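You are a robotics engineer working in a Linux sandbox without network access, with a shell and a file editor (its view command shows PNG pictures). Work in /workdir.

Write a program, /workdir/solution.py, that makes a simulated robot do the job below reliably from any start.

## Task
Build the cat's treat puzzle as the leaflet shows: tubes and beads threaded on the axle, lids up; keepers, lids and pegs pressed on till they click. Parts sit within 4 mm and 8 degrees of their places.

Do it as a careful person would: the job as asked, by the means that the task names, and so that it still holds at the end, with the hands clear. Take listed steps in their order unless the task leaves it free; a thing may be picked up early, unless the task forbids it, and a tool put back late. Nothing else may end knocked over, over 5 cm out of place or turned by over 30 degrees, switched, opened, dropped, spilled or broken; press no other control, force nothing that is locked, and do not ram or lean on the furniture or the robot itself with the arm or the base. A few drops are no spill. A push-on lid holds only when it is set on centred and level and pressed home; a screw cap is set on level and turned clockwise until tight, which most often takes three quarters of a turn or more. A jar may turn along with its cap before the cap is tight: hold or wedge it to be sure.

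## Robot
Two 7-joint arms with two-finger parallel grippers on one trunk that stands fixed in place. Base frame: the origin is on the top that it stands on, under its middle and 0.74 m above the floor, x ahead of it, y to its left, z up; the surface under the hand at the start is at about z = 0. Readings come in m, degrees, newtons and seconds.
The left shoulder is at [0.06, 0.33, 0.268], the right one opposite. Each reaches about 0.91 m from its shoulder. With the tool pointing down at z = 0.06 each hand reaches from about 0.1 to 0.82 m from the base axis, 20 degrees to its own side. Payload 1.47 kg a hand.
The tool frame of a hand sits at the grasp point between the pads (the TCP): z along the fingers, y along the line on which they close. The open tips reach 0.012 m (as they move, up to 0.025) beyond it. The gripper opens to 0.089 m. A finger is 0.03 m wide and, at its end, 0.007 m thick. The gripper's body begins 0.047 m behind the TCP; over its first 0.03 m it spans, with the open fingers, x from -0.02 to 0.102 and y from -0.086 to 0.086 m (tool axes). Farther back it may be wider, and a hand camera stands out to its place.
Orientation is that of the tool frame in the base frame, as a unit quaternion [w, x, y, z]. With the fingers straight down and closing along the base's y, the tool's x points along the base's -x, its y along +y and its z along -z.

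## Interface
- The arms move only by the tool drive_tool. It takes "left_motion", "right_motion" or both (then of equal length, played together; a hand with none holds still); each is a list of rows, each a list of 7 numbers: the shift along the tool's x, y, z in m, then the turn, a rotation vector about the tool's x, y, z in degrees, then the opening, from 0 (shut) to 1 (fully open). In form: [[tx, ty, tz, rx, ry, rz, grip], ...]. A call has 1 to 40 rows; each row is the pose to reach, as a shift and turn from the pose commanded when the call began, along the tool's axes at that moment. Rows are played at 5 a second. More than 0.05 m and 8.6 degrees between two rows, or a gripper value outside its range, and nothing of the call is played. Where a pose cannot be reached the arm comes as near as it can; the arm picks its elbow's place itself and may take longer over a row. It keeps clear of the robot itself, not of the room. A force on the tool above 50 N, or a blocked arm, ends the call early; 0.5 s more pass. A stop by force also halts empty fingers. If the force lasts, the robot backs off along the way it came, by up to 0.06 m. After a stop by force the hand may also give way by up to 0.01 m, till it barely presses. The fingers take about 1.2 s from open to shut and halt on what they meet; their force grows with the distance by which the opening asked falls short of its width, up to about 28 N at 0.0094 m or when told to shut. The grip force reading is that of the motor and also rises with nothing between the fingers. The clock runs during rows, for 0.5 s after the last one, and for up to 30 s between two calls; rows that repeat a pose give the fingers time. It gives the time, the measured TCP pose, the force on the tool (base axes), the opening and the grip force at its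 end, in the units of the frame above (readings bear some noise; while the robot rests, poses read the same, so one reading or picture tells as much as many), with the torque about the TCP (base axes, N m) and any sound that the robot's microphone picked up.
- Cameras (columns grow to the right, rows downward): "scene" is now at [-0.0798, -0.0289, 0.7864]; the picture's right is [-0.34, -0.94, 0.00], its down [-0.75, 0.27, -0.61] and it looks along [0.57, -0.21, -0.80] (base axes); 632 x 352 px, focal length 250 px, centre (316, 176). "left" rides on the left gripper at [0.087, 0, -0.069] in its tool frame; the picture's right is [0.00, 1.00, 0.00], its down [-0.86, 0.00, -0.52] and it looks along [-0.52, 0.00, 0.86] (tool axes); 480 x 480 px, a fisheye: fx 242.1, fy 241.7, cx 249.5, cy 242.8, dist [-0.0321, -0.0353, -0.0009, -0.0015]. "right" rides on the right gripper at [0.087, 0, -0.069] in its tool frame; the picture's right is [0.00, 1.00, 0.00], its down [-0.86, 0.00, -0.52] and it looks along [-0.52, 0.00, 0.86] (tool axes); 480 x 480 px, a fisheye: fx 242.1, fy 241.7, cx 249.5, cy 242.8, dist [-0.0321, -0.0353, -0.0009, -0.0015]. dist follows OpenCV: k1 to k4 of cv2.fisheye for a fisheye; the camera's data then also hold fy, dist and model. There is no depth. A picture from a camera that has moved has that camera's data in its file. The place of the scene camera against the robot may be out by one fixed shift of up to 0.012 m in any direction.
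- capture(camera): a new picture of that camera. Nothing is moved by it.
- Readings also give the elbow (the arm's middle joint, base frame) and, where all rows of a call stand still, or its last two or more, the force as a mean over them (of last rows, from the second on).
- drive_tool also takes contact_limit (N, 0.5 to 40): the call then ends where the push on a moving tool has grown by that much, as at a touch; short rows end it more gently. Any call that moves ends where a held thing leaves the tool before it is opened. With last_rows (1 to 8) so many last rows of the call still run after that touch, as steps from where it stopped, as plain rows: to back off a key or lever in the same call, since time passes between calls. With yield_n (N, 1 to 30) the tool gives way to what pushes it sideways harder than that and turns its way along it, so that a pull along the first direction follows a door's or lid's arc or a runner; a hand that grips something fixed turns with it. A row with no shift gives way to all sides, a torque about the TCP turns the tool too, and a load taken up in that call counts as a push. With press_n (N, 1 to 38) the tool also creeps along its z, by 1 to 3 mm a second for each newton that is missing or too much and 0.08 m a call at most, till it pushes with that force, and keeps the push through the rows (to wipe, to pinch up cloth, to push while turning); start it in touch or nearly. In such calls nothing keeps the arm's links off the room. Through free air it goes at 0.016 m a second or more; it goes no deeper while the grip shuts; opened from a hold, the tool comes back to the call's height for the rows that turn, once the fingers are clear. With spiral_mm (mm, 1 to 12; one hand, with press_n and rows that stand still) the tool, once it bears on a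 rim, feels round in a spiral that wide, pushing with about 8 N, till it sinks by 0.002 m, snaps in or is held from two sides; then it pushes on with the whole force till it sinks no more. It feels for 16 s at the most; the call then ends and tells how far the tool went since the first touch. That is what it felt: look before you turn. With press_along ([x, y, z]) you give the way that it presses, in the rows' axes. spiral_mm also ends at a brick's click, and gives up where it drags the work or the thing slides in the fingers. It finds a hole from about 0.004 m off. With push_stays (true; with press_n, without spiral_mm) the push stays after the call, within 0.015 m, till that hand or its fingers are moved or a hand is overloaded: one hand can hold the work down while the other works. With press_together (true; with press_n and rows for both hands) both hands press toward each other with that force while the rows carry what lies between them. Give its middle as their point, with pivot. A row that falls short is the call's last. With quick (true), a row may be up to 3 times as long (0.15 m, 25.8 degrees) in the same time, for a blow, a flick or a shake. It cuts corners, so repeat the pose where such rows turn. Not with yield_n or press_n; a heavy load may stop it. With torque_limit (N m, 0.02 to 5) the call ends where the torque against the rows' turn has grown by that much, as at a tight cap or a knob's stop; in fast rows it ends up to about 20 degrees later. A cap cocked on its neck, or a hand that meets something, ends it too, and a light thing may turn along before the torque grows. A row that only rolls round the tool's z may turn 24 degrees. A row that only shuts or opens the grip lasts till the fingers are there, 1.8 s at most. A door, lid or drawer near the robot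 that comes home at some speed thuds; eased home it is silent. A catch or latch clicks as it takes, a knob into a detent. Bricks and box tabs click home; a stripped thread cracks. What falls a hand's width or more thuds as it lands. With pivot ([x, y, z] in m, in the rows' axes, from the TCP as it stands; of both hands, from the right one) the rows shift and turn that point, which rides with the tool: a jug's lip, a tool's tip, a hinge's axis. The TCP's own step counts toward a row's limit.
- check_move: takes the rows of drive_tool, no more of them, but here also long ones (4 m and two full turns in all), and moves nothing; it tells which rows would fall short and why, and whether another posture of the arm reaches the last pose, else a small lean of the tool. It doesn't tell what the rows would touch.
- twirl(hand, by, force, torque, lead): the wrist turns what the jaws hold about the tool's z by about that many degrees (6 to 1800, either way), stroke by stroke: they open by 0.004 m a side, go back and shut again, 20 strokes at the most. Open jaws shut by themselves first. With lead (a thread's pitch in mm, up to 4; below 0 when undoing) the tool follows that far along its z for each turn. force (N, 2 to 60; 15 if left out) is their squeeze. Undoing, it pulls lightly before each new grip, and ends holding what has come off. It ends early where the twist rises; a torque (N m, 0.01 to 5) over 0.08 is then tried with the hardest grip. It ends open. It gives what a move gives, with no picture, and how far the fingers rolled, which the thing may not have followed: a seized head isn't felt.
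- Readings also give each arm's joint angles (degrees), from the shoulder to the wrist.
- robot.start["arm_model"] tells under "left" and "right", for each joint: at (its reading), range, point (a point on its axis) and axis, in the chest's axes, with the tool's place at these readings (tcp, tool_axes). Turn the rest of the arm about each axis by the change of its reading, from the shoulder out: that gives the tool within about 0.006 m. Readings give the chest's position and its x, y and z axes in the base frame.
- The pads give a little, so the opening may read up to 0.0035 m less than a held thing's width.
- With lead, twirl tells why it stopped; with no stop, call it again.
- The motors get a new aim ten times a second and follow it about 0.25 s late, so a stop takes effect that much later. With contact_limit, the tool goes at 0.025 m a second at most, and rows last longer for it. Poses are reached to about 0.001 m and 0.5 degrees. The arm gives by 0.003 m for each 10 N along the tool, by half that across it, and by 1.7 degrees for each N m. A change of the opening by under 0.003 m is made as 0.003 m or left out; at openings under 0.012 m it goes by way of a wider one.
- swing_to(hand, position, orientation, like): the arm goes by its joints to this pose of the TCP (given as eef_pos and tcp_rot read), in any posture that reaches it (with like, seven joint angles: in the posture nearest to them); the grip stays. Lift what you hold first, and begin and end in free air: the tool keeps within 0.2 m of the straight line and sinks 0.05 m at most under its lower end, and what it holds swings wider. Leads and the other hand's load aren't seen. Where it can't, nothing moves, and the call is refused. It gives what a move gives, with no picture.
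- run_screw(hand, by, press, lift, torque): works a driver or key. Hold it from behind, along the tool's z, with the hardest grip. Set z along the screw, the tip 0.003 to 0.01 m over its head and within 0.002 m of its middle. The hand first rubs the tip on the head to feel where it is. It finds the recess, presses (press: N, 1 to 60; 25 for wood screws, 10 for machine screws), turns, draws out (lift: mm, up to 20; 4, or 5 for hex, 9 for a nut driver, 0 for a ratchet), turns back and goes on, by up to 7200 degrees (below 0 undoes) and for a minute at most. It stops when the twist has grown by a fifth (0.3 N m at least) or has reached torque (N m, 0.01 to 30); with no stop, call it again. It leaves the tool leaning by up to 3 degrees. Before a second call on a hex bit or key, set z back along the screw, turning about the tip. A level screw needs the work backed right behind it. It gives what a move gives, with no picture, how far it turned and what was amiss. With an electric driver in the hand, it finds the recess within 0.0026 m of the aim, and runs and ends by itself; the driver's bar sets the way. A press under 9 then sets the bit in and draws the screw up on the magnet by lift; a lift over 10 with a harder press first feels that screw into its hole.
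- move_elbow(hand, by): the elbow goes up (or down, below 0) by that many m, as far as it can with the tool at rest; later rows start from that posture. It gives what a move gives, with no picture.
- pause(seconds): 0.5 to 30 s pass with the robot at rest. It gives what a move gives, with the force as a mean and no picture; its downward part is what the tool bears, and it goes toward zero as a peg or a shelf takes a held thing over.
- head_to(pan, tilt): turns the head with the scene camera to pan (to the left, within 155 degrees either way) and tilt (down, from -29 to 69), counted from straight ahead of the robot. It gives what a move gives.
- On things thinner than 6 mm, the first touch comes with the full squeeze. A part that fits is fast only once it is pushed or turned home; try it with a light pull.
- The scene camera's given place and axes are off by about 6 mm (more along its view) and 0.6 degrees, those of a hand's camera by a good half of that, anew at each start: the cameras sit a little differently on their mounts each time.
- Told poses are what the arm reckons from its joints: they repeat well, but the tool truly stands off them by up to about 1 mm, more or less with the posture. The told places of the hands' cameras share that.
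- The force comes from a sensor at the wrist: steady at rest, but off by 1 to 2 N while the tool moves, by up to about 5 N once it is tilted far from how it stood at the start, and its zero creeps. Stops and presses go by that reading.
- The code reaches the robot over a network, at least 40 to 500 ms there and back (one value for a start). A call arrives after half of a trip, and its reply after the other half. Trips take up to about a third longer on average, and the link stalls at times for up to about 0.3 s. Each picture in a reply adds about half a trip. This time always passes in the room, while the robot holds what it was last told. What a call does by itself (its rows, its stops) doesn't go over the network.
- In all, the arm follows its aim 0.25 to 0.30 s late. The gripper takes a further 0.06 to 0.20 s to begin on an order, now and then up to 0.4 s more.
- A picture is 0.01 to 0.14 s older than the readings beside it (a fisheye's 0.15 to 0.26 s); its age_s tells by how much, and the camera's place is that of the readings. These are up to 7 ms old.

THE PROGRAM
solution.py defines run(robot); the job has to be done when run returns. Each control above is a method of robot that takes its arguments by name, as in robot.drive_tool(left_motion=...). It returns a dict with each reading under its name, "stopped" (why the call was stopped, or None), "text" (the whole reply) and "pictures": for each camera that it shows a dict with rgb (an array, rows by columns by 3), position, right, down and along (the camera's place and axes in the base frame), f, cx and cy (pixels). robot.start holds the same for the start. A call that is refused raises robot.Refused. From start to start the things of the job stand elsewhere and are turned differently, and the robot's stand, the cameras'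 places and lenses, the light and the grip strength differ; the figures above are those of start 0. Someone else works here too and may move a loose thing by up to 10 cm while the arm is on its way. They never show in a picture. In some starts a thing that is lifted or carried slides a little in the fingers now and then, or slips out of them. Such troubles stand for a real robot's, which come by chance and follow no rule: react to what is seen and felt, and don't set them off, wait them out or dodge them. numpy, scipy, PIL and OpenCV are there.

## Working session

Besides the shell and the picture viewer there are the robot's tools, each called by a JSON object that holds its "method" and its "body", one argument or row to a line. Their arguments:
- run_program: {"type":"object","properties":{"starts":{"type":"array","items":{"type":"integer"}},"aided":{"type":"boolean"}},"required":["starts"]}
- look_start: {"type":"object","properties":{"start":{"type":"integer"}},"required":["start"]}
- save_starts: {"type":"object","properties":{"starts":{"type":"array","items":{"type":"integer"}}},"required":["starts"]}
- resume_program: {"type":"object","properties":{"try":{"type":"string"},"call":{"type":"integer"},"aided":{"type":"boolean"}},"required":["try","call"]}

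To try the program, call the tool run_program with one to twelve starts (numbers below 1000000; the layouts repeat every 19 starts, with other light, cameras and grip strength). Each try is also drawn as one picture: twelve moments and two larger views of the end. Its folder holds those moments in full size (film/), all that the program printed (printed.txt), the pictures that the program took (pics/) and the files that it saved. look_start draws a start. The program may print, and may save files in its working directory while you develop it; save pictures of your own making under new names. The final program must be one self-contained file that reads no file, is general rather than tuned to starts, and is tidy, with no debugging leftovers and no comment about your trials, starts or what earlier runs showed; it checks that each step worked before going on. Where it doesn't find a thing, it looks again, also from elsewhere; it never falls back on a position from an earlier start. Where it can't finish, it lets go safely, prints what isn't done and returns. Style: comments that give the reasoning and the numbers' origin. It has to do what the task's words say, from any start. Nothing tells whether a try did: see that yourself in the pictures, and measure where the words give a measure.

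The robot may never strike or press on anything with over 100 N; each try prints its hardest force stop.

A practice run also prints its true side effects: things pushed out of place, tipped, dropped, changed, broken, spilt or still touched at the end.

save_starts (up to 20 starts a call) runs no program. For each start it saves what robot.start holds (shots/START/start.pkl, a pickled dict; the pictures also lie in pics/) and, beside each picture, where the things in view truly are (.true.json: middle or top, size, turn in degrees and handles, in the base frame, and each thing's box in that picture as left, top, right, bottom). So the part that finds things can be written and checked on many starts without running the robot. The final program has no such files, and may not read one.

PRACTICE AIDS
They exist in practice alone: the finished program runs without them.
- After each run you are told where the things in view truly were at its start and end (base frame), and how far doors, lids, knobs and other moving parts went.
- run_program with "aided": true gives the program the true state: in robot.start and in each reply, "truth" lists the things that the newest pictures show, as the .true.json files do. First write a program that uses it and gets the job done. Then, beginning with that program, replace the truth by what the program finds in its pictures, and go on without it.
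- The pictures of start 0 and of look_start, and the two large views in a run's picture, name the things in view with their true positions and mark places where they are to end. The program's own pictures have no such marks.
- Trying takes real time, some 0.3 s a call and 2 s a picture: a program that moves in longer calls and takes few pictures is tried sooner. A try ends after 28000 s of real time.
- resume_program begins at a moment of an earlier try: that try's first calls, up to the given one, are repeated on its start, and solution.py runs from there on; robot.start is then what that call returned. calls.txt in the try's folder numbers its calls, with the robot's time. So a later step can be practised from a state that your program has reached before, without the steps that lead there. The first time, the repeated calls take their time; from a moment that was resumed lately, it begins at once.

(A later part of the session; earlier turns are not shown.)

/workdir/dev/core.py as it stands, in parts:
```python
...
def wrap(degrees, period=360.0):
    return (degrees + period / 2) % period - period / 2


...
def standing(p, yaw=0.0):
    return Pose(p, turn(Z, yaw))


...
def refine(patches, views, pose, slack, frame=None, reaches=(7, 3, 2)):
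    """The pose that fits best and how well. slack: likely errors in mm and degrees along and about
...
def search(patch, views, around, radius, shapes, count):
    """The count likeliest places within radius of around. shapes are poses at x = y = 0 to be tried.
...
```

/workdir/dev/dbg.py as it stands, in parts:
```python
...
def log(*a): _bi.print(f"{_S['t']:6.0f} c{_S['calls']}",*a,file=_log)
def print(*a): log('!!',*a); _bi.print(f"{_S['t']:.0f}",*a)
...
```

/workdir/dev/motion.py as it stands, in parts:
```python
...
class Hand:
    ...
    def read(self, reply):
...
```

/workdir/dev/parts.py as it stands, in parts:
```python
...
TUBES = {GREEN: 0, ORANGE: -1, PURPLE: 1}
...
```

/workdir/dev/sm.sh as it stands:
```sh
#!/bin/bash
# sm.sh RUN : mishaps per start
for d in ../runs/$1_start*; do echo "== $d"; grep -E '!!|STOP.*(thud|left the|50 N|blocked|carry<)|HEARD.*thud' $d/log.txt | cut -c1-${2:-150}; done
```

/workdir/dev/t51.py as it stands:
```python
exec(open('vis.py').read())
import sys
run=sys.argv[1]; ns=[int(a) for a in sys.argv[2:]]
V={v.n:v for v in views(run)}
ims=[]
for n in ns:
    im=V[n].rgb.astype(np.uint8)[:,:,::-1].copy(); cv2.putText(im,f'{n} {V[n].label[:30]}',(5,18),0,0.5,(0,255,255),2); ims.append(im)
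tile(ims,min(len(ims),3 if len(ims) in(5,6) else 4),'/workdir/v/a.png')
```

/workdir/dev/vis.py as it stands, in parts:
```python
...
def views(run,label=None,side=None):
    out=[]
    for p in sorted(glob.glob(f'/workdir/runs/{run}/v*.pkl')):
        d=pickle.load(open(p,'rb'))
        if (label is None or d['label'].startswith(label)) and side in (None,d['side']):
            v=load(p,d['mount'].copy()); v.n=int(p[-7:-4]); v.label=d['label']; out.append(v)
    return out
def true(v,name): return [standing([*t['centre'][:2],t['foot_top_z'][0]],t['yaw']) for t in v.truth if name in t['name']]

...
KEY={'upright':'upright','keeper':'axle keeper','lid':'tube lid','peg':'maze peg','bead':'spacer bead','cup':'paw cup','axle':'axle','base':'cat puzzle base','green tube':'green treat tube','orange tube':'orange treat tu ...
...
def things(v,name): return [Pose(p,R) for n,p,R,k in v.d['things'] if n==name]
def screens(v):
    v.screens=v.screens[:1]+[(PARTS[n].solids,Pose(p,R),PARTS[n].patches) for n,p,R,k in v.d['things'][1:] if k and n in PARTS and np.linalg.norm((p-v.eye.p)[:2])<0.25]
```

{"method": "run_program", "body": {
  "starts": [27,28,29,30,31,32],
  "aided": true
}}

```text
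start 27: the program ran to its end; ended at 1402 s after 664 calls; force stops 0; side effects: none; picture: runs/027_start27/film.png
truly, at the start (base frame, m): cat puzzle base middle [0.517, -0.2, 0.021], turned 94.0 degrees; upright middle [0.445, -0.635, 0.072], turned 90.0 degrees; upright middle [0.525, -0.635, 0.072], turned -90.0 degrees; axle middle [0.547, 0.021, 0.023], turned -1.0 degrees; orange treat tube middle [0.548, 0.101, 0.052], turned 89.0 degrees; green treat tube middle [0.448, 0.102, 0.052], turned 89.0 degrees; purple treat tube middle [0.648, 0.1, 0.052], turned 89.0 degrees; spacer bead middle [0.635, -0.645, 0.018], turned 90.0 degrees; spacer bead middle [0.635, -0.585, 0.018], turned 90.0 degrees; paw cup middle [0.635, -0.495, 0.025], turned 90.0 degrees; axle keeper middle [0.445, -0.565, 0.016], turned 90.0 degrees; axle keeper middle [0.525, -0.565, 0.016], turned 90.0 degrees; tube lid middle [0.649, 0.19, 0.015], turned 89.0 degrees; tube lid middle [0.549, 0.191, 0.015], turned 89.0 degrees; tube lid middle [0.449, 0.192, 0.015], turned 89.0 degrees; maze peg middle [0.435, -0.51, 0.03], turned 90.0 degrees
truly, at the end (base frame, m): cat puzzle base middle [0.517, -0.201, 0.021], turned 94.0 degrees; upright middle [0.475, -0.319, 0.079], turned 94.0 degrees; upright middle [0.459, -0.089, 0.079], turned -86.0 degrees; orange treat tube middle [0.472, -0.279, 0.104], turned 94.0 degrees; green treat tube middle [0.468, -0.204, 0.104], turned 94.0 degrees; purple treat tube middle [0.463, -0.128, 0.104], turned 94.0 degrees; paw cup middle [0.562, -0.098, 0.032], turned 94.0 degrees; axle keeper middle [0.459, -0.089, 0.144], turned 94.0 degrees; axle keeper middle [0.475, -0.319, 0.144], turned 94.0 degrees; tube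 lid middle [0.462, -0.128, 0.148], turned 94.0 degrees; tube lid middle [0.468, -0.204, 0.148], turned 94.0 degrees; tube lid middle [0.472, -0.279, 0.148], turned 94.0 degrees; maze peg middle [0.557, -0.27, 0.038], turned 94.0 degrees; maze peg middle [0.586, -0.22, 0.037], turned 94.0 degrees; maze peg middle [0.592, -0.316, 0.037], turned 94.0 degrees; maze peg middle [0.551, -0.175, 0.037], turned 94.0 degrees
1402 The puzzle is built.
1402 end 664 calls 84 pics

start 28: the program ran to its end; ended at 916 s after 478 calls; force stops 0; side effects: none; picture: runs/027_start28/film.png
truly, at the start (base frame, m): cat puzzle base middle [0.538, -0.211, 0.021], turned 70.0 degrees; upright middle [0.449, -0.631, 0.072], turned 92.0 degrees; upright middle [0.529, -0.629, 0.072], turned -88.0 degrees; axle middle [0.541, 0.043, 0.023], turned -8.0 degrees; orange treat tube middle [0.552, 0.122, 0.052], turned 82.0 degrees; green treat tube middle [0.453, 0.135, 0.052], turned 82.0 degrees; purple treat tube middle [0.651, 0.109, 0.052], turned 82.0 degrees; spacer bead middle [0.639, -0.635, 0.018], turned 92.0 degrees; spacer bead middle [0.637, -0.575, 0.018], turned 92.0 degrees; paw cup middle [0.634, -0.485, 0.025], turned 92.0 degrees; axle keeper middle [0.446, -0.561, 0.016], turned 92.0 degrees; axle keeper middle [0.526, -0.559, 0.016], turned 92.0 degrees; tube lid middle [0.663, 0.198, 0.015], turned 82.0 degrees; tube lid middle [0.564, 0.211, 0.015], turned 82.0 degrees; tube lid middle [0.465, 0.224, 0.015], turned 82.0 degrees; maze peg middle [0.435, -0.506, 0.03], turned 92.0 degrees
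truly, at the end (base frame, m): cat puzzle base middle [0.538, -0.211, 0.021], turned 70.0 degrees; upright middle [0.452, -0.303, 0.079], turned 70.0 degrees; upright middle [0.529, -0.086, 0.079], turned -110.0 degrees; axle middle [0.322, 0.245, 0.063], turned -80.0 degrees; orange treat tube middle [0.338, 0.152, 0.044], turned 100.0 degrees; green treat tube middle [0.32, 0.257, 0.044], turned 100.0 degrees; purple treat tube middle [0.307, 0.331, 0.044], turned 100.0 degrees; spacer bead middle [0.313, 0.294, 0.062], turned 10.0 degrees; spacer bead middle [0.332, 0.189, 0.062], turned -173.0 degrees; paw cup middle [0.634, -0.485, 0.025], turned 92.0 degrees; axle keeper middle [0.446, -0.561, 0.016], turned 92.0 degrees; axle keeper middle [0.526, -0.559, 0.016], turned 92.0 degrees; tube lid middle [0.663, 0.198, 0.015], turned 82.0 degrees; tube lid middle [0.564, 0.211, 0.015], turned 82.0 degrees; tube lid middle [0.465, 0.224, 0.015], turned 82.0 degrees; maze peg middle [0.435, -0.507, 0.03], turned 92.0 degrees
757 centre_axle: the axle slipped out of the fingers
779 centre_axle: the axle slipped out of the fingers
796 centre_axle: the axle slipped out of the fingers
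812 centre_axle: the axle slipped out of the fingers
828 centre_axle: the axle slipped out of the fingers
844 centre_axle: the axle slipped out of the fingers
860 centre_axle: the axle slipped out of the fingers
876 centre_axle: the axle slipped out of the fingers
892 centre_axle: the axle slipped out of the fingers
908 centre_axle: the axle slipped out of the fingers
916 Not done: centring the axle, letting go of the axle, hanging the axle, spacing the tubes, first keeper, second keeper, lid on the orange tube, lid on the green tube, lid on the purple tube, peg 1, peg 2, peg 3, peg 4, cup
916 end 478 calls 67 pics

start 29: the program ran to its end; ended at 1539 s after 693 calls; force stops 0; side effects: none; picture: runs/027_start29/film.png
truly, at the start (base frame, m): cat puzzle base middle [0.519, -0.192, 0.021], turned 99.0 degrees; upright middle [0.445, -0.637, 0.072], turned 88.0 degrees; upright middle [0.525, -0.641, 0.072], turned -92.0 degrees; axle middle [0.56, 0.031, 0.023], turned -1.0 degrees; orange treat tube middle [0.561, 0.111, 0.052], turned 89.0 degrees; green treat tube middle [0.461, 0.112, 0.052], turned 89.0 degrees; purple treat tube middle [0.661, 0.11, 0.052], turned 89.0 degrees; spacer bead middle [0.634, -0.655, 0.018], turned 88.0 degrees; spacer bead middle [0.637, -0.595, 0.018], turned 88.0 degrees; paw cup middle [0.64, -0.505, 0.025], turned 88.0 degrees; axle keeper middle [0.448, -0.567, 0.016], turned 88.0 degrees; axle keeper middle [0.528, -0.571, 0.016], turned 88.0 degrees; tube lid middle [0.662, 0.2, 0.015], turned 89.0 degrees; tube lid middle [0.562, 0.201, 0.015], turned 89.0 degrees; tube lid middle [0.462, 0.202, 0.015], turned 89.0 degrees; maze peg middle [0.44, -0.512, 0.03], turned 88.0 degrees
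truly, at the end (base frame, m): cat puzzle base middle [0.519, -0.192, 0.021], turned 99.0 degrees; upright middle [0.488, -0.313, 0.079], turned 99.0 degrees; upright middle [0.452, -0.086, 0.079], turned -81.0 degrees; orange treat tube middle [0.482, -0.274, 0.104], turned 99.0 degrees; green treat tube middle [0.47, -0.199, 0.104], turned 99.0 degrees; purple treat tube middle [0.458, -0.124, 0.104], turned 99.0 degrees; spacer bead middle [0.464, -0.162, 0.124], turned 9.0 degrees; paw cup middle [0.555, -0.085, 0.032], turned 97.0 degrees; axle keeper middle [0.488, -0.313, 0.144], turned 99.0 degrees; axle keeper middle [0.452, -0.086, 0.144], turned 99.0 degrees; tube lid middle [0.458, -0.124, 0.148], turned 99.0 degrees; tube lid middle [0.47, -0.199, 0.148], turned 100.0 degrees; tube lid middle [0.482, -0.274, 0.148], turned 98.0 degrees; maze peg middle [0.566, -0.258, 0.037], turned 96.0 degrees; maze peg middle [0.59, -0.205, 0.037], turned 96.0 degrees; maze peg middle [0.605, -0.3, 0.037], turned 96.0 degrees
955 fit_lid: the lid is not where it seemed to be, or out of reach
1539 The puzzle is built.
1539 end 693 calls 87 pics

start 30: the program ran to its end; ended at 1411 s after 661 calls; force stops 0; side effects: none; picture: runs/027_start30/film.png
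truly, at the start (base frame, m): cat puzzle base middle [0.562, -0.209, 0.021], turned 75.0 degrees; upright middle [0.445, -0.635, 0.072], turned 90.0 degrees; upright middle [0.525, -0.635, 0.072], turned -90.0 degrees; axle middle [0.555, 0.037, 0.023], turned -3.0 degrees; orange treat tube middle [0.559, 0.117, 0.052], turned 87.0 degrees; green treat tube middle [0.459, 0.122, 0.052], turned 87.0 degrees; purple treat tube middle [0.659, 0.112, 0.052], turned 87.0 degrees; spacer bead middle [0.635, -0.645, 0.018], turned 90.0 degrees; spacer bead middle [0.635, -0.585, 0.018], turned 90.0 degrees; paw cup middle [0.635, -0.495, 0.025], turned 90.0 degrees; axle keeper middle [0.445, -0.565, 0.016], turned 90.0 degrees; axle keeper middle [0.525, -0.565, 0.016], turned 90.0 degrees; tube lid middle [0.664, 0.202, 0.015], turned 87.0 degrees; tube lid middle [0.564, 0.207, 0.015], turned 87.0 degrees; tube lid middle [0.464, 0.212, 0.015], turned 87.0 degrees; maze peg middle [0.435, -0.51, 0.03], turned 90.0 degrees
truly, at the end (base frame, m): cat puzzle base middle [0.562, -0.209, 0.021], turned 75.0 degrees; upright middle [0.484, -0.307, 0.079], turned 75.0 degrees; upright middle [0.544, -0.085, 0.079], turned -105.0 degrees; orange treat tube middle [0.495, -0.269, 0.104], turned 75.0 degrees; green treat tube middle [0.515, -0.196, 0.104], turned 75.0 degrees; purple treat tube middle [0.534, -0.123, 0.104], turned 75.0 degrees; spacer bead middle [0.524, -0.16, 0.124], turned -15.0 degrees; spacer bead middle [0.505, -0.232, 0.124], turned -15.0 degrees; paw cup middle [0.638, -0.126, 0.032], turned 75.0 degrees; axle keeper middle [0.544, -0.085, 0.144], turned 75.0 degrees; axle keeper middle [0.484, -0.307, 0.144], turned 75.0 degrees; tube lid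 middle [0.534, -0.123, 0.148], turned 74.0 degrees; tube lid middle [0.515, -0.196, 0.148], turned 75.0 degrees; tube lid middle [0.495, -0.269, 0.148], turned 77.0 degrees; maze peg middle [0.576, -0.288, 0.038], turned 75.0 degrees; maze peg middle [0.621, -0.25, 0.038], turned 74.0 degrees
1411 The puzzle is built.
1411 end 661 calls 86 pics

start 31: the program ran to its end; ended at 1747 s after 797 calls; force stops 0; side effects: none; picture: runs/027_start31/film.png
truly, at the start (base frame, m): cat puzzle base middle [0.514, -0.214, 0.021], turned 113.0 degrees; upright middle [0.445, -0.635, 0.072], turned 90.0 degrees; upright middle [0.525, -0.635, 0.072], turned -90.0 degrees; axle middle [0.547, 0.025, 0.023], turned 2.0 degrees; orange treat tube middle [0.543, 0.105, 0.052], turned 92.0 degrees; green treat tube middle [0.443, 0.101, 0.052], turned 92.0 degrees; purple treat tube middle [0.643, 0.109, 0.052], turned 92.0 degrees; spacer bead middle [0.635, -0.645, 0.018], turned 90.0 degrees; spacer bead middle [0.635, -0.585, 0.018], turned 90.0 degrees; paw cup middle [0.635, -0.495, 0.025], turned 90.0 degrees; axle keeper middle [0.445, -0.565, 0.016], turned 90.0 degrees; axle keeper middle [0.525, -0.565, 0.016], turned 90.0 degrees; tube lid middle [0.639, 0.199, 0.015], turned 92.0 degrees; tube lid middle [0.539, 0.195, 0.015], turned 92.0 degrees; tube lid middle [0.44, 0.191, 0.015], turned 92.0 degrees; maze peg middle [0.435, -0.51, 0.03], turned 90.0 degrees
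truly, at the end (base frame, m): cat puzzle base middle [0.514, -0.214, 0.021], turned 113.0 degrees; upright middle [0.512, -0.339, 0.079], turned 113.0 degrees; upright middle [0.423, -0.127, 0.079], turned -67.0 degrees; orange treat tube middle [0.497, -0.303, 0.104], turned 113.0 degrees; green treat tube middle [0.468, -0.233, 0.104], turned 113.0 degrees; purple treat tube middle [0.438, -0.163, 0.104], turned 113.0 degrees; spacer bead middle [0.453, -0.198, 0.124], turned 23.0 degrees; paw cup middle [0.522, -0.102, 0.032], turned 113.0 degrees; axle keeper middle [0.512, -0.339, 0.144], turned 113.0 degrees; axle keeper middle [0.423, -0.127, 0.144], turned 113.0 degrees; tube lid middle [0.438, -0.163, 0.148], turned -68.0 degrees; tube lid middle [0.468, -0.233, 0.148], turned -67.0 degrees; tube lid middle [0.497, -0.303, 0.148], turned 113.0 degrees; maze peg middle [0.574, -0.266, 0.037], turned 113.0 degrees; maze peg middle [0.586, -0.21, 0.037], turned 113.0 degrees; maze peg middle [0.622, -0.298, 0.037], turned 113.0 degrees
138 fit_upright: the upright is not where it seemed to be
748 thread_tube: the orange tube is not where it seemed to be, or out of reach
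1747 The puzzle is built.
1747 end 797 calls 108 pics

start 32: the program ran to its end; ended at 1432 s after 696 calls; force stops 0; side effects: none; picture: runs/027_start32/film.png
truly, at the start (base frame, m): cat puzzle base middle [0.558, -0.203, 0.021], turned 89.0 degrees; upright middle [0.445, -0.635, 0.072], turned 90.0 degrees; upright middle [0.525, -0.635, 0.072], turned -90.0 degrees; axle middle [0.541, 0.021, 0.023], turned 1.0 degrees; orange treat tube middle [0.541, 0.101, 0.052], turned 91.0 degrees; green treat tube middle [0.441, 0.1, 0.052], turned 91.0 degrees; purple treat tube middle [0.641, 0.102, 0.052], turned 91.0 degrees; spacer bead middle [0.635, -0.645, 0.018], turned 90.0 degrees; spacer bead middle [0.635, -0.585, 0.018], turned 90.0 degrees; paw cup middle [0.635, -0.495, 0.025], turned 90.0 degrees; axle keeper middle [0.445, -0.565, 0.016], turned 90.0 degrees; axle keeper middle [0.525, -0.565, 0.016], turned 90.0 degrees; tube lid middle [0.64, 0.192, 0.015], turned 91.0 degrees; tube lid middle [0.54, 0.191, 0.015], turned 91.0 degrees; tube lid middle [0.44, 0.19, 0.015], turned 91.0 degrees; maze peg middle [0.435, -0.51, 0.03], turned 90.0 degrees
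truly, at the end (base frame, m): cat puzzle base middle [0.513, -0.241, 0.021], turned 85.0 degrees; upright middle [0.454, -0.351, 0.079], turned 85.0 degrees; upright middle [0.473, -0.122, 0.079], turned -95.0 degrees; orange treat tube middle [0.457, -0.311, 0.104], turned 85.0 degrees; green treat tube middle [0.464, -0.236, 0.104], turned 85.0 degrees; purple treat tube middle [0.47, -0.161, 0.104], turned 85.0 degrees; spacer bead middle [0.46, -0.274, 0.124], turned -5.0 degrees; paw cup middle [0.572, -0.146, 0.032], turned 85.0 degrees; axle keeper middle [0.473, -0.122, 0.144], turned 85.0 degrees; axle keeper middle [0.454, -0.351, 0.144], turned 85.0 degrees; tube lid middle [0.47, -0.161, 0.148], turned -94.0 degrees; tube lid middle [0.464, -0.236, 0.148], turned 85.0 degrees; tube lid middle [0.457, -0.311, 0.148], turned 87.0 degrees; maze peg middle [0.551, -0.22, 0.037], turned 85.0 degrees; maze peg middle [0.543, -0.316, 0.037], turned 85.0 degrees; maze peg middle [0.571, -0.366, 0.037], turned 85.0 degrees
40 set_out: the views of the base don't agree
1432 The puzzle is built.
1432 end 696 calls 90 pics
```

```bash
cd /workdir/dev; grep -n STEP ../runs/027_start28/log.txt | tail -8; ./lg 027_start28 340 400 '^(?!.*steer)' 70 150
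```

```text
80:   243 c117 STEP 8 thread_tube purple tube 
136:   395 c195 STEP 9 thread_bead
163:   485 c231 STEP 10 thread_tube green tube 
206:   568 c282 STEP 11 thread_bead
233:   655 c317 STEP 12 advance_axle
234:   658 c318 STEP 13 thread_tube orange tube 
273:   737 c364 STEP 14 centre_axle
366:   908 c475 STEP 15 retire
c341 pic 56 r pick<thread_tube
c341 fit check orange tube d [0.3 -0.1 0. ] [0. 0. -3.1] m 0.95 vs truth [0.1 0.4 0. 6.9]
c343 touch close_on<pick<thread_t short -0.8 [346. 109.2 55.2] F [-0.3 0.3 0.3]
c344 grip 0.000 w 0.0396 F [-0.2 0.4 0.4] J [28 21 27 130 16 17 -60]
c348 pic 57 r thread<thread_tube
c348 truth orange treat tube [0.345, 0.111, 0.044] yaw 93.0 tilt 0
c348 load orange tube slid [0. 0. 0.] refit [-0.2 0.5 3. ] m 0.97 vs truth [-0.3 0.6 0. 6.9]
c363 grip 0.052 w 0.0524 F [-0.5 0.3 0.4] J [34 26 24 122 11 20 -55]
c364 STEP 14 centre_axle
c364 pick right orange tube w 40 room 16.3 heading 100 lean 20 tips z 28.4 snags 0 [0. 0. 56.]
c367 pic 58 r pick<centre_axle
c367 truth orange treat tube [0.338, 0.152, 0.044] yaw 99.0 tilt 0
c367 fit check orange tube d [-0.8 1.2 0. ] [0. 0. -1.9] m 0.94 vs truth [-0.6 -0.2 0. -0.8]
c369 touch close_on<pick<centre_a short -0.2 [336.7 152.2 55.8] F [-0.4 0.6 0.2]
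c370 grip 0.000 w 0.04 F [-0.4 0.4 0.6] J [34 26 24 123 10 19 -52]
c371 grip 0.020 w 0.0196 F [-1.3 2.7 -1. ] J [-3 -22 -34 165 22 49 -130]
c373 grip 0.000 w 0.0 F [-1. 2.7 -1.1] J [-6 -16 -40 160 19 52 -137]
c374 !! centre_axle: the axle slipped out of the fingers
c375 grip 0.052 w 0.0515 F [-0.5 0.6 0.3] J [34 26 24 123 10 19 -52]
c377 pick right orange tube w 40 room 14.9 heading 98 lean 20 tips z 28.4 snags 0 [0. 0. 56.]
c380 pic 59 r pick<centre_axle
c380 truth axle [0.322, 0.244, 0.063] yaw -80.0 tilt 5
c380 truth spacer bead [0.331, 0.189, 0.062] yaw 8.0 tilt 90
c380 fit check orange tube d [-0.5 -0.1 0. ] [0. 0. 0.] m 0.88 vs truth [-0.1 -0.3 0. -0.8]
c382 touch close_on<pick<centre_a short 0.3 [337.1 151.3 56.3] F [-0.7 0.5 0.3]
c383 grip 0.000 w 0.04 F [-0.6 0.3 0.4] J [33 26 25 123 10 19 -53]
c384 grip 0.020 w 0.02 F [0.2 0.7 -0.7] J [-23 -14 -5 120 -1 74 -27]
c386 grip 0.000 w 0.0 F [0.3 0.8 -0.8] J [-23 -14 -4 119 -1 74 -27]
c387 !! centre_axle: the axle slipped out of the fingers
c388 grip 0.052 w 0.0515 F [-0.6 0.5 0.3] J [33 26 25 123 10 19 -53]
c389 pick right orange tube w 40 room 15.3 heading 98 lean 20 tips z 28.4 snags 0 [0. 0. 56.]
c391 pic 60 r pick<centre_axle
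c391 fit check orange tube d [0.3 0. 0. ] [0. 0. 0.6] m 0.88 vs truth [0.2 -0.3 0. -0.2]
c393 touch close_on<pick<centre_a short 0.5 [337.8 151.2 56.5] F [-0.4 0.7 0.2]
c394 grip 0.000 w 0.04 F [-0.5 0.6 0.4] J [34 26 24 123 12 19 -55]
c395 grip 0.020 w 0.02 F [0.3 0.7 -0.8] J [-23 -14 -4 119 -1 74 -27]
c397 grip 0.000 w 0.0 F [0.4 0.8 -0.7] J [-23 -14 -4 119 -1 74 -27]
c398 !! centre_axle: the axle slipped out of the fingers
c399 grip 0.052 w 0.0515 F [-0.4 0.6 0.3] J [34 26 24 123 12 19 -55]
c400 pick right orange tube w 40 room 15.2 heading 99 lean 20 tips z 28.4 snags 0 [0. 0. 56.]
```

```bash
cd /workdir/dev; ./lg 027_start32 0 30 '.' 30 150; ./sm.sh 027 | head -30
```

```text
c0 STEP 1 swing
c1 swing_to left None [-27. -14. -1. 120. 0. 74. -28.]
c1 STEP 2 swing
c2 swing_to right None [-20. -3. -4. 112. -0. 71. -24.]
c2 STEP 3 set_out right
c5 pic 1 r overlook<seek_base<calibrate<set_out
c5 fit seek_base base d [1.4 -0.5 -9.7] [0. 0. -0.8] m 0.96 vs truth [-2.6 2.5 -10.2 0.2]
c9 pic 2 r calibrate<set_out
c13 pic 3 r calibrate<set_out
c17 pic 4 r calibrate<set_out
c21 pic 5 r calibrate<set_out
c25 pic 6 r calibrate<set_out
c25 !! set_out: the views of the base don't agree
c29 pic 7 r overlook<seek_base<calibrate<set_out
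c29 fit seek_base base d [-2.5 -2.7 -9. ] [0. 0. 1.5] m 0.98 vs truth [-2.1 1.8 -9.5 0.5]
== ../runs/027_start27
  1402 c664 !! The puzzle is built.
  1402 c664 !! end 664 calls 84 pics
== ../runs/027_start28
   757 c374 !! centre_axle: the axle slipped out of the fingers
   779 c387 !! centre_axle: the axle slipped out of the fingers
   796 c398 !! centre_axle: the axle slipped out of the fingers
   812 c409 !! centre_axle: the axle slipped out of the fingers
   828 c420 !! centre_axle: the axle slipped out of the fingers
   844 c431 !! centre_axle: the axle slipped out of the fingers
   860 c442 !! centre_axle: the axle slipped out of the fingers
   876 c453 !! centre_axle: the axle slipped out of the fingers
   892 c464 !! centre_axle: the axle slipped out of the fingers
   908 c475 !! centre_axle: the axle slipped out of the fingers
   916 c478 !! Not done: centring the axle, letting go of the axle, hanging the axle, spacing the tubes, first keeper, second keeper, lid on the orang
   916 c478 !! end 478 calls 67 pics
== ../runs/027_start29
   955 c439 !! fit_lid: the lid is not where it seemed to be, or out of reach
  1539 c693 !! The puzzle is built.
  1539 c693 !! end 693 calls 87 pics
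== ../runs/027_start30
  1411 c661 !! The puzzle is built.
  1411 c661 !! end 661 calls 86 pics
== ../runs/027_start31
   138 c75 !! fit_upright: the upright is not where it seemed to be
   736 c332    HEARD  thud drive<follow<travel<sight_axle<thread_tube
   748 c343 !! thread_tube: the orange tube is not where it seemed to be, or out of reach
  1747 c797 !! The puzzle is built.
  1747 c797 !! end 797 calls 108 pics
== ../runs/027_start32
```

```bash
cd /workdir/dev; ./lg 027_start28 117 342 'fit|rod|grip|STEP|!!|STOP|HEARD|truth axle|elbow' 80 150
```

```text
c117 pic 29 r confirm<fit_upright
c117 fit check_base base d [-0.1 -0.1 0. ] [0. 0. 0.1] m 1.00 vs truth [-0.1 -0.2 -0.5 0.3]
c117 fit check upright d [1.9 -0.4 0. ] [0. 0. -0.1] m 0.76 vs truth [1.8 -0.5 0. 0.2]
c117 STEP 8 thread_tube purple tube
c122 fit check purple tube d [-0.3 0.6 0. ] [0. 0. -1.7] m 0.95 vs truth [-0. 0. 0. -1.7]
c125 grip 0.000 w 0.04 F [0.1 -0.2 0.3] J [39 44 -25 84 21 56 89]
c127 STOP row 16 (left hand): touch muc None drive<touch<set_down<thread_tube
c128 grip 0.058 w 0.0584 F [0.2 0. -0.6] J [58 -5 -25 156 -5 29 138]
c133 rod m 0.95 true z [0.018, 0.028] vs truth [17.7 -2.6 0. 0.5]
c136 rod m 0.98 true z [0.018, 0.028] vs truth [5.9 -1. 0. 0.5]
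c139 rod m 0.99 true z [0.018, 0.028] vs truth [3.8 -0.8 0. 0.5]
c142 grip 0.000 w 0.0097 F [0.3 0.6 -0.5] J [68 17 -34 139 -91 5 118]
c146 move_elbow left 0.24788767470626166 [-6. -18. -38. 161. 20. 51. -135.]
c150 truth axle [0.311, 0.31, 0.065] yaw -80.0 tilt 0
c154 fit sight_axle axle d [-1.2 4.9 -1. ] [0.4 0.1 -0.1] m 1.00 true z [0.06, 0.071] vs truth [-1. 0.7 -0.5 0. ] tip [330.4 195. 64.5]
c159 truth axle [0.311, 0.305, 0.066] yaw -80.0 tilt 1
c163 fit sight_axle axle d [0.2 -0.6 0.3] [-0.1 -0. 0.1] m 0.98 true z [0.06, 0.073] vs truth [-0.6 0.4 0. -0. ] tip [330.7 189.7 67.2]
c167 fit check purple tube d [-0.1 -0.8 0. ] [0. 0. 1.8] m 1.00 vs truth [-0.4 -0.2 0. -0.2]
c170 grip 0.000 w 0.04 F [0.1 0. 0.4] J [58 23 0 122 36 25 -76]
c174 load purple tube slid [0. 0. 0.] refit [-0.2 -0.2 -0.5] m 0.69 vs truth [0.1 0.2 -0.3 -0.8]
c194 grip 0.052 w 0.0515 F [0.2 0. 0.1] J [68 36 -4 100 28 30 -58]
c195 STEP 9 thread_bead
c203 fit sight_axle axle d [0.1 -0.2 -0.6] [0.3 0.1 0. ] m 1.00 true z [0.06, 0.071] vs truth [-0.5 0.1 -0.6 -0. ] tip [330.9 189.4 65.9]
c206 move_elbow right 0.04337580189108453 [-3. 36. -20. 104. -61. 30. 109.]
c208 fit check bead d [-0. -0.8 0. ] [0. 0. 0.] m 1.00 vs truth [-0.4 -1. -0.5 0. ]
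c211 grip 0.000 w 0.0189 F [0.6 0.1 0.3] J [-2 42 -22 102 -63 26 115]
c215 move_elbow right 0.05327369597215054 [21. 24. 34. 126. 84. 20. 52.]
c217 load bead slid [0. 0. 0.] refit [0. -0.1 0.3] m 0.84 tilt 90 vs truth [0.3 -0.7 -0.8 0. ]
c230 grip 0.030 w 0.0308 F [0. -0.1 -0.1] J [29 31 34 117 79 14 59]
c231 STEP 10 thread_tube green tube
c235 fit check green tube d [0.1 0.2 -0. ] [0. 0. -2.3] m 1.00 vs truth [0.1 0.5 0. -1.9]
c238 grip 0.000 w 0.04 F [0.1 -0.1 0.4] J [32 40 23 92 -18 52 -19]
c240 STOP row 16 (right hand): touch mu None drive<touch<set_down<thread_tube
c241 grip 0.058 w 0.0584 F [0.2 0.2 0.2] J [33 31 29 109 -21 45 -26]
c250 fit sight_axle axle d [0.1 0.2 -0.5] [0.2 0. 0. ] m 1.00 true z [0.06, 0.07] vs truth [-0.4 0.2 -0.1 0. ] tip [331.1 189.5 64.9]
c254 fit check green tube d [-0.5 -1.4 0. ] [0. 0. 2.2] m 1.00 vs truth [-0.3 0.4 0. 0.2]
c257 grip 0.000 w 0.04 F [0.2 0.2 0.4] J [26 26 30 124 6 20 -55]
c261 load green tube slid [0. 0. 0.] refit [0.7 -4.5 -13.3] m 0.56 vs truth [-0. -0.3 -0.2 -0. ]
c281 grip 0.052 w 0.0515 F [0.1 0.1 0.1] J [45 39 21 101 -2 26 -38]
c282 STEP 11 thread_bead
c290 fit sight_axle axle d [-0.2 0.3 -0.9] [0.5 0.1 -0. ] m 1.00 true z [0.059, 0.07] vs truth [-0.5 0.4 -1. 0. ] tip [330.9 189.7 63. ]
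c294 fit check bead d [-0.1 -0.4 0. ] [0. 0. 0.] m 1.00 vs truth [-0.3 -0.8 -0.5 0. ]
c297 grip 0.000 w 0.0189 F [0.3 0.4 0.6] J [2 39 -19 106 -65 31 120]
c301 move_elbow right 0.05777989813959783 [25. 24. 30. 126. 85. 21. 52.]
c303 load bead slid [0. 0. 0.] refit [-0.2 0.9 0.3] m 0.88 tilt 90 vs truth [-0.2 0.2 -0.7 0. ]
c316 grip 0.030 w 0.0308 F [-0.1 0.1 0.1] J [32 31 31 117 83 15 55]
c317 STEP 12 advance_axle
c318 STEP 13 thread_tube orange tube
c322 truth axle [0.317, 0.272, 0.064] yaw -80.0 tilt 1
c322 fit check orange tube d [-0.3 0.6 0. ] [0. 0. 9.7] m 0.96 vs truth [-0.1 0.5 0. 10.1]
c325 grip 0.000 w 0.0396 F [0. 0.4 0.6] J [29 52 21 70 -18 62 -41]
c327 STOP row 16 (right hand): touch mu None drive<touch<set_down<thread_tube
c328 grip 0.058 w 0.0584 F [-0.2 0.2 0.3] J [30 27 28 115 -18 42 -31]
c337 fit sight_axle axle d [-0.3 0.3 -0.6] [0.3 0.1 -0.1] m 1.00 true z [0.057, 0.07] vs truth [-0.9 1.2 -0.7 0.1] tip [336.6 157.6 61.8]
c341 fit check orange tube d [0.3 -0.1 0. ] [0. 0. -3.1] m 0.95 vs truth [0.1 0.4 0. 6.9]
```

```bash
cd /workdir/dev; ./lg 027_start28 345 366 'steer|load' 30 170; python t51.py 027_start28 55 57 58 59; python - <<'E'
exec(open('vis.py').read())
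for v in views('027_start28'):
    if v.n in (54,55,57,58,59):
        print(v.n,[ (t['name'][:6],t['centre'],t['yaw'],t.get('tilt'),t['foot_top_z']) for t in v.truth if t['name'] in('axle','spacer bead','orange treat tube')])
        print('   ',[(n,(p*1000).round(1)) for n,p,R,k in v.d['things'] if n in('axle','orange tube','green tube','purple tube')])
E
```

```text
c348 load orange tube slid [0. 0. 0.] refit [-0.2 0.5 3. ] m 0.97 vs truth [-0.3 0.6 0. 6.9]
c351 steer [342.1 127.4 56.2] lag [-0.4 0.7 0.1] F [-0.3 0. 0.2] M [-0.3 -0.7 -0.2] FL [-1.1 2.6 -1.1]
c352 steer [341.6 131.2 56.7] lag [-0.7 1.8 -0.4] F [-0.1 -2.9 0.5] M [-0.2 -0.9 -0.1] FL [-1.8 5.1 -1.2]
c353 steer [341.8 132.1 56.4] lag [-1.4 3.3 -0.1] F [0.3 -5. 1.4] M [0.1 -0.8 -0.1] FL [-2.2 6.9 -1. ]
c354 steer [341.5 127.5 57.1] lag [0.2 0.6 -0.8] F [-0.3 0.2 0.4] M [-0.6 -0.6 -0.1] FL [-1.2 2.8 -1.3]
c355 steer [340.1 127.2 56.7] lag [-0.1 0.5 -0.4] F [-0.1 0.4 0.2] M [-0.8 -0.4 0. ] FL [-1. 3. -1.2]
c356 steer [338.7 132.2 56.5] lag [0.4 0.5 -0.2] F [-0.3 0. 0. ] M [-0.9 -0.5 -0.1] FL [-0.9 3. -0.9]
c357 steer [338.2 134.5 56.5] lag [0.4 0.6 -0.2] F [-0.6 0.4 -0.1] M [-0.7 -0.9 -0.2] FL [-1.2 2.6 -1. ]
c358 steer [337.9 136.9 56.1] lag [0.3 0.7 0.2] F [-0.6 0.1 -0.2] M [-0.5 -0.9 -0.2] FL [-1.1 2.8 -0.8]
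c359 steer [337. 144.4 56.5] lag [-0.2 0.5 -0.2] F [-0.3 -0.1 -0.1] M [-0.6 -0.5 0. ] FL [-1.1 2.9 -1. ]
c360 steer [336.5 149.7 56. ] lag [-1. 2.5 0.3] F [-0.1 -3.5 -0.1] M [-0.4 -0.9 1. ] FL [-1.5 6.5 -1.2]
c361 steer [337.6 153.4 55.8] lag [-3.5 6.1 0.5] F [0.6 -10.7 1.3] M [0.1 -1.3 2.6] FL [-2.1 12.9 -1.2]
c362 steer [337.9 151.5 55.9] lag [-0.3 1.9 -0.1] F [-0.9 -4.5 0.9] M [-0.7 -1. 2.3] FL [-0.9 8.1 -1.7]
54 [('axle', [0.317, 0.272, 0.064], -80.0, 1, [0.057, 0.07]), ('orange', [0.346, 0.108, 0.044], 90.0, 0, [0.0, 0.088]), ('spacer', [0.313, 0.294, 0.063], -169.0, 90, [0.053, 0.073]), ('spacer', [0.331, 0.192, 0.062], -161.0, 91, [0.051, 0.072])]
    [('axle', array([316.3, 273.1,  48.9])), ('purple tube', array([305.1, 337.6,   0. ])), ('green tube', array([318.4, 263.8,   0. ])), ('orange tube', array([345.9, 108.5,   0. ]))]
55 [('axle', [0.317, 0.272, 0.064], -80.0, 1, [0.057, 0.07]), ('orange', [0.346, 0.108, 0.044], 90.0, 0, [0.0, 0.088]), ('spacer', [0.313, 0.294, 0.063], -156.0, 91, [0.053, 0.073]), ('spacer', [0.331, 0.192, 0.062], -161.0, 91, [0.051, 0.072])]
    [('axle', array([316.3, 273.1,  48.9])), ('purple tube', array([305.1, 337.6,   0. ])), ('green tube', array([318.4, 263.8,   0. ])), ('orange tube', array([345.9, 108.5,   0. ]))]
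57 [('axle', [0.317, 0.272, 0.064], -80.0, 1, [0.057, 0.07]), ('orange', [0.345, 0.111, 0.044], 93.0, 0, [0.0, 0.088]), ('spacer', [0.331, 0.192, 0.062], -161.0, 91, [0.051, 0.072])]
    [('axle', array([316. , 273.4,  48.3])), ('purple tube', array([305.1, 337.6,   0. ])), ('green tube', array([318.4, 263.8,   0. ])), ('orange tube', array([344.9, 111.6,   0. ]))]
58 [('axle', [0.317, 0.272, 0.064], -80.0, 0, [0.059, 0.07]), ('orange', [0.338, 0.152, 0.044], 99.0, 0, [0.0, 0.088]), ('spacer', [0.313, 0.294, 0.063], -169.0, 90, [0.054, 0.073]), ('spacer', [0.331, 0.192, 0.063], -166.0, 90, [0.053, 0.073])]
    [('axle', array([316. , 273.4,  48.3])), ('purple tube', array([305.1, 337.6,   0. ])), ('green tube', array([318.4, 263.8,   0. ])), ('orange tube', array([338.2, 150.5,   0. ]))]
59 [('axle', [0.322, 0.244, 0.063], -80.0, 5, [0.058, 0.069]), ('orange', [0.337, 0.152, 0.044], 99.0, 0, [0.0, 0.088]), ('spacer', [0.313, 0.294, 0.062], 10.0, 90, [0.052, 0.073]), ('spacer', [0.331, 0.189, 0.062], 8.0, 90, [0.053, 0.072])]
    [('axle', array([324.6, 225.2,  48.7])), ('purple tube', array([305.1, 337.6,   0. ])), ('green tube', array([318.4, 263.8,   0. ])), ('orange tube', array([337.4, 151.8,   0. ]))]
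```

View /workdir/v/a.png

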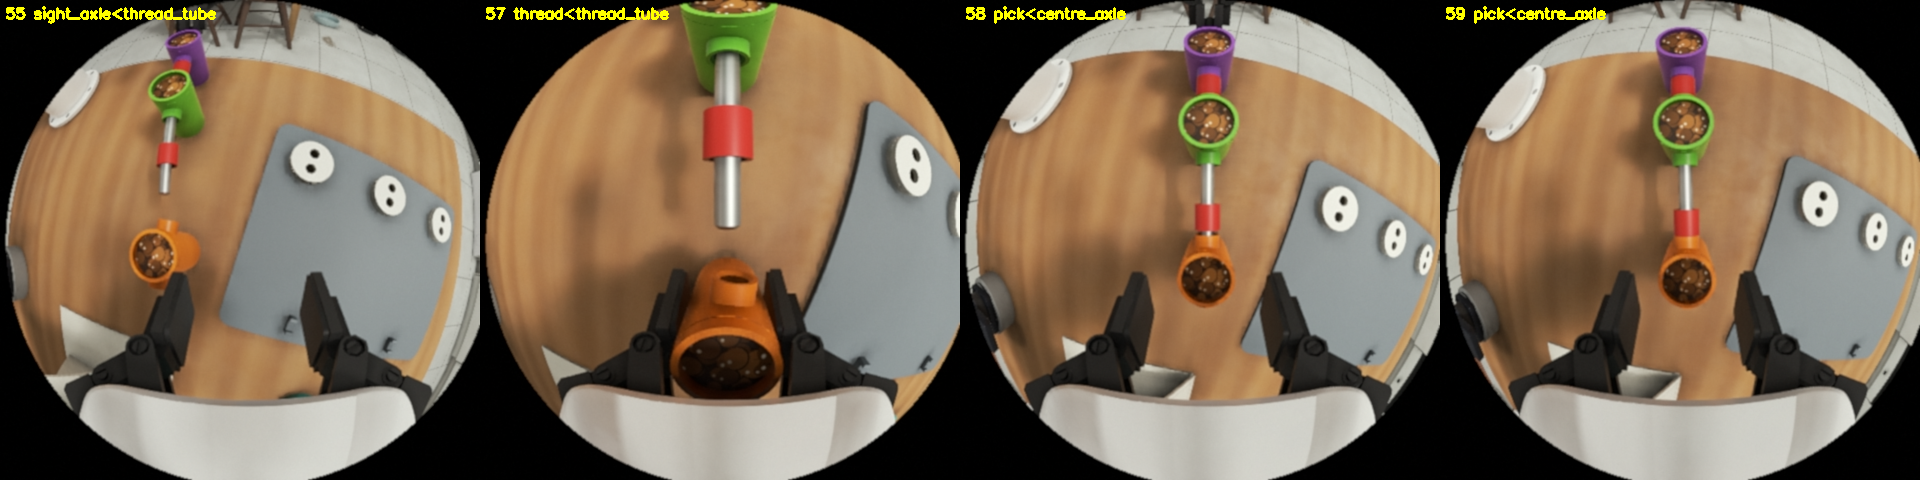

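```bash
cd /workdir/dev; cat > t75.py <<'E'
import glob,re,numpy as np,collections
S=collections.defaultdict(list)
for f in sorted(glob.glob('/workdir/runs/02[2-7]_start*/log.txt')):
    k=0; last=None
    for l in open(f):
        if 'STEP' in l: k=0
        m=re.search(r'fit check (\w+) tube d \[(.*?)\] \[(.*?)\] m (\S+) vs truth \[(.*?)\]',l)
        if m:
            d=float(m[3].split()[2]); e=float(m[5].split()[3]); S[m[1],k].append((e-d,e)); k+=1
for k,v in sorted(S.items()):
    v=np.array(v); print(k,len(v),'before',np.round(v[:,0]).astype(int),'after',np.round(v[:,1]).astype(int))
E
python t75.py | cut -c1-260
```

```text
('green', 0) 20 before [ 0  0  0  0  0  0  0  0  0  0  0  0 -1 -1  0  0 -1 -1  0 -1] after [ 2 -2 -3  1 -1 -2 -2 -1 -2  1  0  2  0  1 -1 -2 -4 -3 -2 -2]
('green', 1) 20 before [  2  -2  -3   2  -1  -2 -10  -2  -3   0  -2   1   0   2  -1  -2  -4  -3
  -3  -2] after [-1 -1  0  0  0 -1 -6  1 -1  0  5 -1  0  0  0  0 -1 -4 -1  0]
('green', 2) 2 before [-6  5] after [0 1]
('orange', 0) 38 before [ 0  0  1  0  0  0  0  0  0  0  1 -1  1  0  0  0  0  0  0 -1  0  0  1  0
  0 -1  0  0  0  1  0  0 -1  0  0  0 -1  0] after [-3 -1 -1  2  0 -1 -2  0 -1  2 -2 -1 -3  1  2  2 -2  3  0 -1  0  1 -1  1
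 -1 -1 -4  0 10 -1 -3  0 -3  2  3  1  0  1]
('orange', 1) 20 before [-3 -1  0 -2 -1 -2 -4  2 -2  0  1 -1  0 -5 10 -1 -3 -4  1  1] after [ 0  1 -2 -1  0 -2 -2  1  0  0  1  0 -2 -5  7 -1 -1 -2 -4  0]
('orange', 2) 3 before [-2 -1 -4] after [-1  0 -2]
('orange', 3) 1 before [-1] after [-1]
('orange', 4) 1 before [-1] after [0]
('orange', 5) 1 before [0] after [-1]
('orange', 6) 1 before [-1] after [-1]
('orange', 7) 1 before [-1] after [-1]
('orange', 8) 1 before [-1] after [0]
('orange', 9) 1 before [0] after [-1]
('purple', 0) 22 before [ 0  0  0  0  1  0 -1  0  0  0  0  0  0  0  0  0  0  0  0  0  1 -1] after [ 0  0 -1  2  0 -3 -1 -1 -1 -2  0 -1 -2 -2  3 -2 -2 -2 -1 -2 -1 -2]
('purple', 1) 22 before [ 0  0 -1  3  0 -5 -1 -2 -1 -2  1 -2 -3 -2  3 -1 -3 -2 -2 -2 -2 -1] after [-2  0  0  0  0  1 -1 -2  0 -1  0 -1 -1  0  2  0 -2  0 -1  1 -1  0]
('purple', 2) 1 before [1] after [1]
```

```bash
cd /workdir/dev; cat > t76.py <<'E'
exec(open('vis.py').read())
import collections
S=collections.defaultdict(list)
for d in sorted(glob.glob('/workdir/runs/02[2-7]_start*')):
    run=d.split('/')[-1]; V=views(run,'sight_axle<thread_tube')
    for a,b in zip(V[::2],V[1::2]):
        for part in TUBES:
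            P=things(a,part.name)
            if not P or P[0].p[0]>0.4 or P[0].p[1]>things(a,'axle')[0].p[1]-0.14: continue
            screens(a); screens(b); T=true(a,KEY[part.name])[0]; r=[]
            for by in (0,-10,10):
                q,m=refine(part.patches,[a,b],standing(P[0].p,T.yaw+by),(4,4,0,0,0,10),reaches=(7,4,2)); r.append((wrap(q.yaw-T.yaw,180),m))
            S[part.name].append([x[0] for x in r]+[r[0][1]*100])
for k,v in S.items(): print(k); print(np.array(v).T.round().astype(int))
E
python t76.py
```

```text
purple tube
[[ 0  0  0  0  0 13  0  0  0  0  0 -1  0  0  0  0  0  0  0  0  0  1]
 [-1  0  0  0  0  0  0  0  0  0  0 -1  0  0  0  0  0  0  0  0  0  0]
 [ 0  0  0  0  1  0  0  0  0  0  0  0  0  0  0  0  0  0  0  0  0  1]
 [92 98 95 96 87 79 96 98 98 88 88 97 93 96 94 99 96 94 91 98 93 94]]
green tube
[[  0   0   0   1   0   0 -21   0   0   0   1   0   0   1   0   1   1   0   0   0]
 [  0   0   0   0   0   0 -22   0   0   0   1   0   0   1   0   0   1   0   0   0]
 [  0   1   0   1   0   0   0   0   0   0   1   0   0   1   0   1   1   0   0   0]
 [ 89  93  85  78  88  93  64  95  78  89  84  83  86  95  94  85  96  81  96  94]]
orange tube
[[  0   1   0   0   1   1   0   0   0   1   1   0   1   0   0   0   1  -1  36   0   0]
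 [  0   1   0   0   0   1   0   0   0   1   1   0 -38   0   0   0   0  -1 -11   0   0]
 [  0   1   0   0   1   1   1   0   0   1   1   0   0   0   0   0   1   0  35   0   0]
 [100  97  95  99  98  98  96  94  98  99  99  90   7 100 100  99  83  97   3 100 100]]
```

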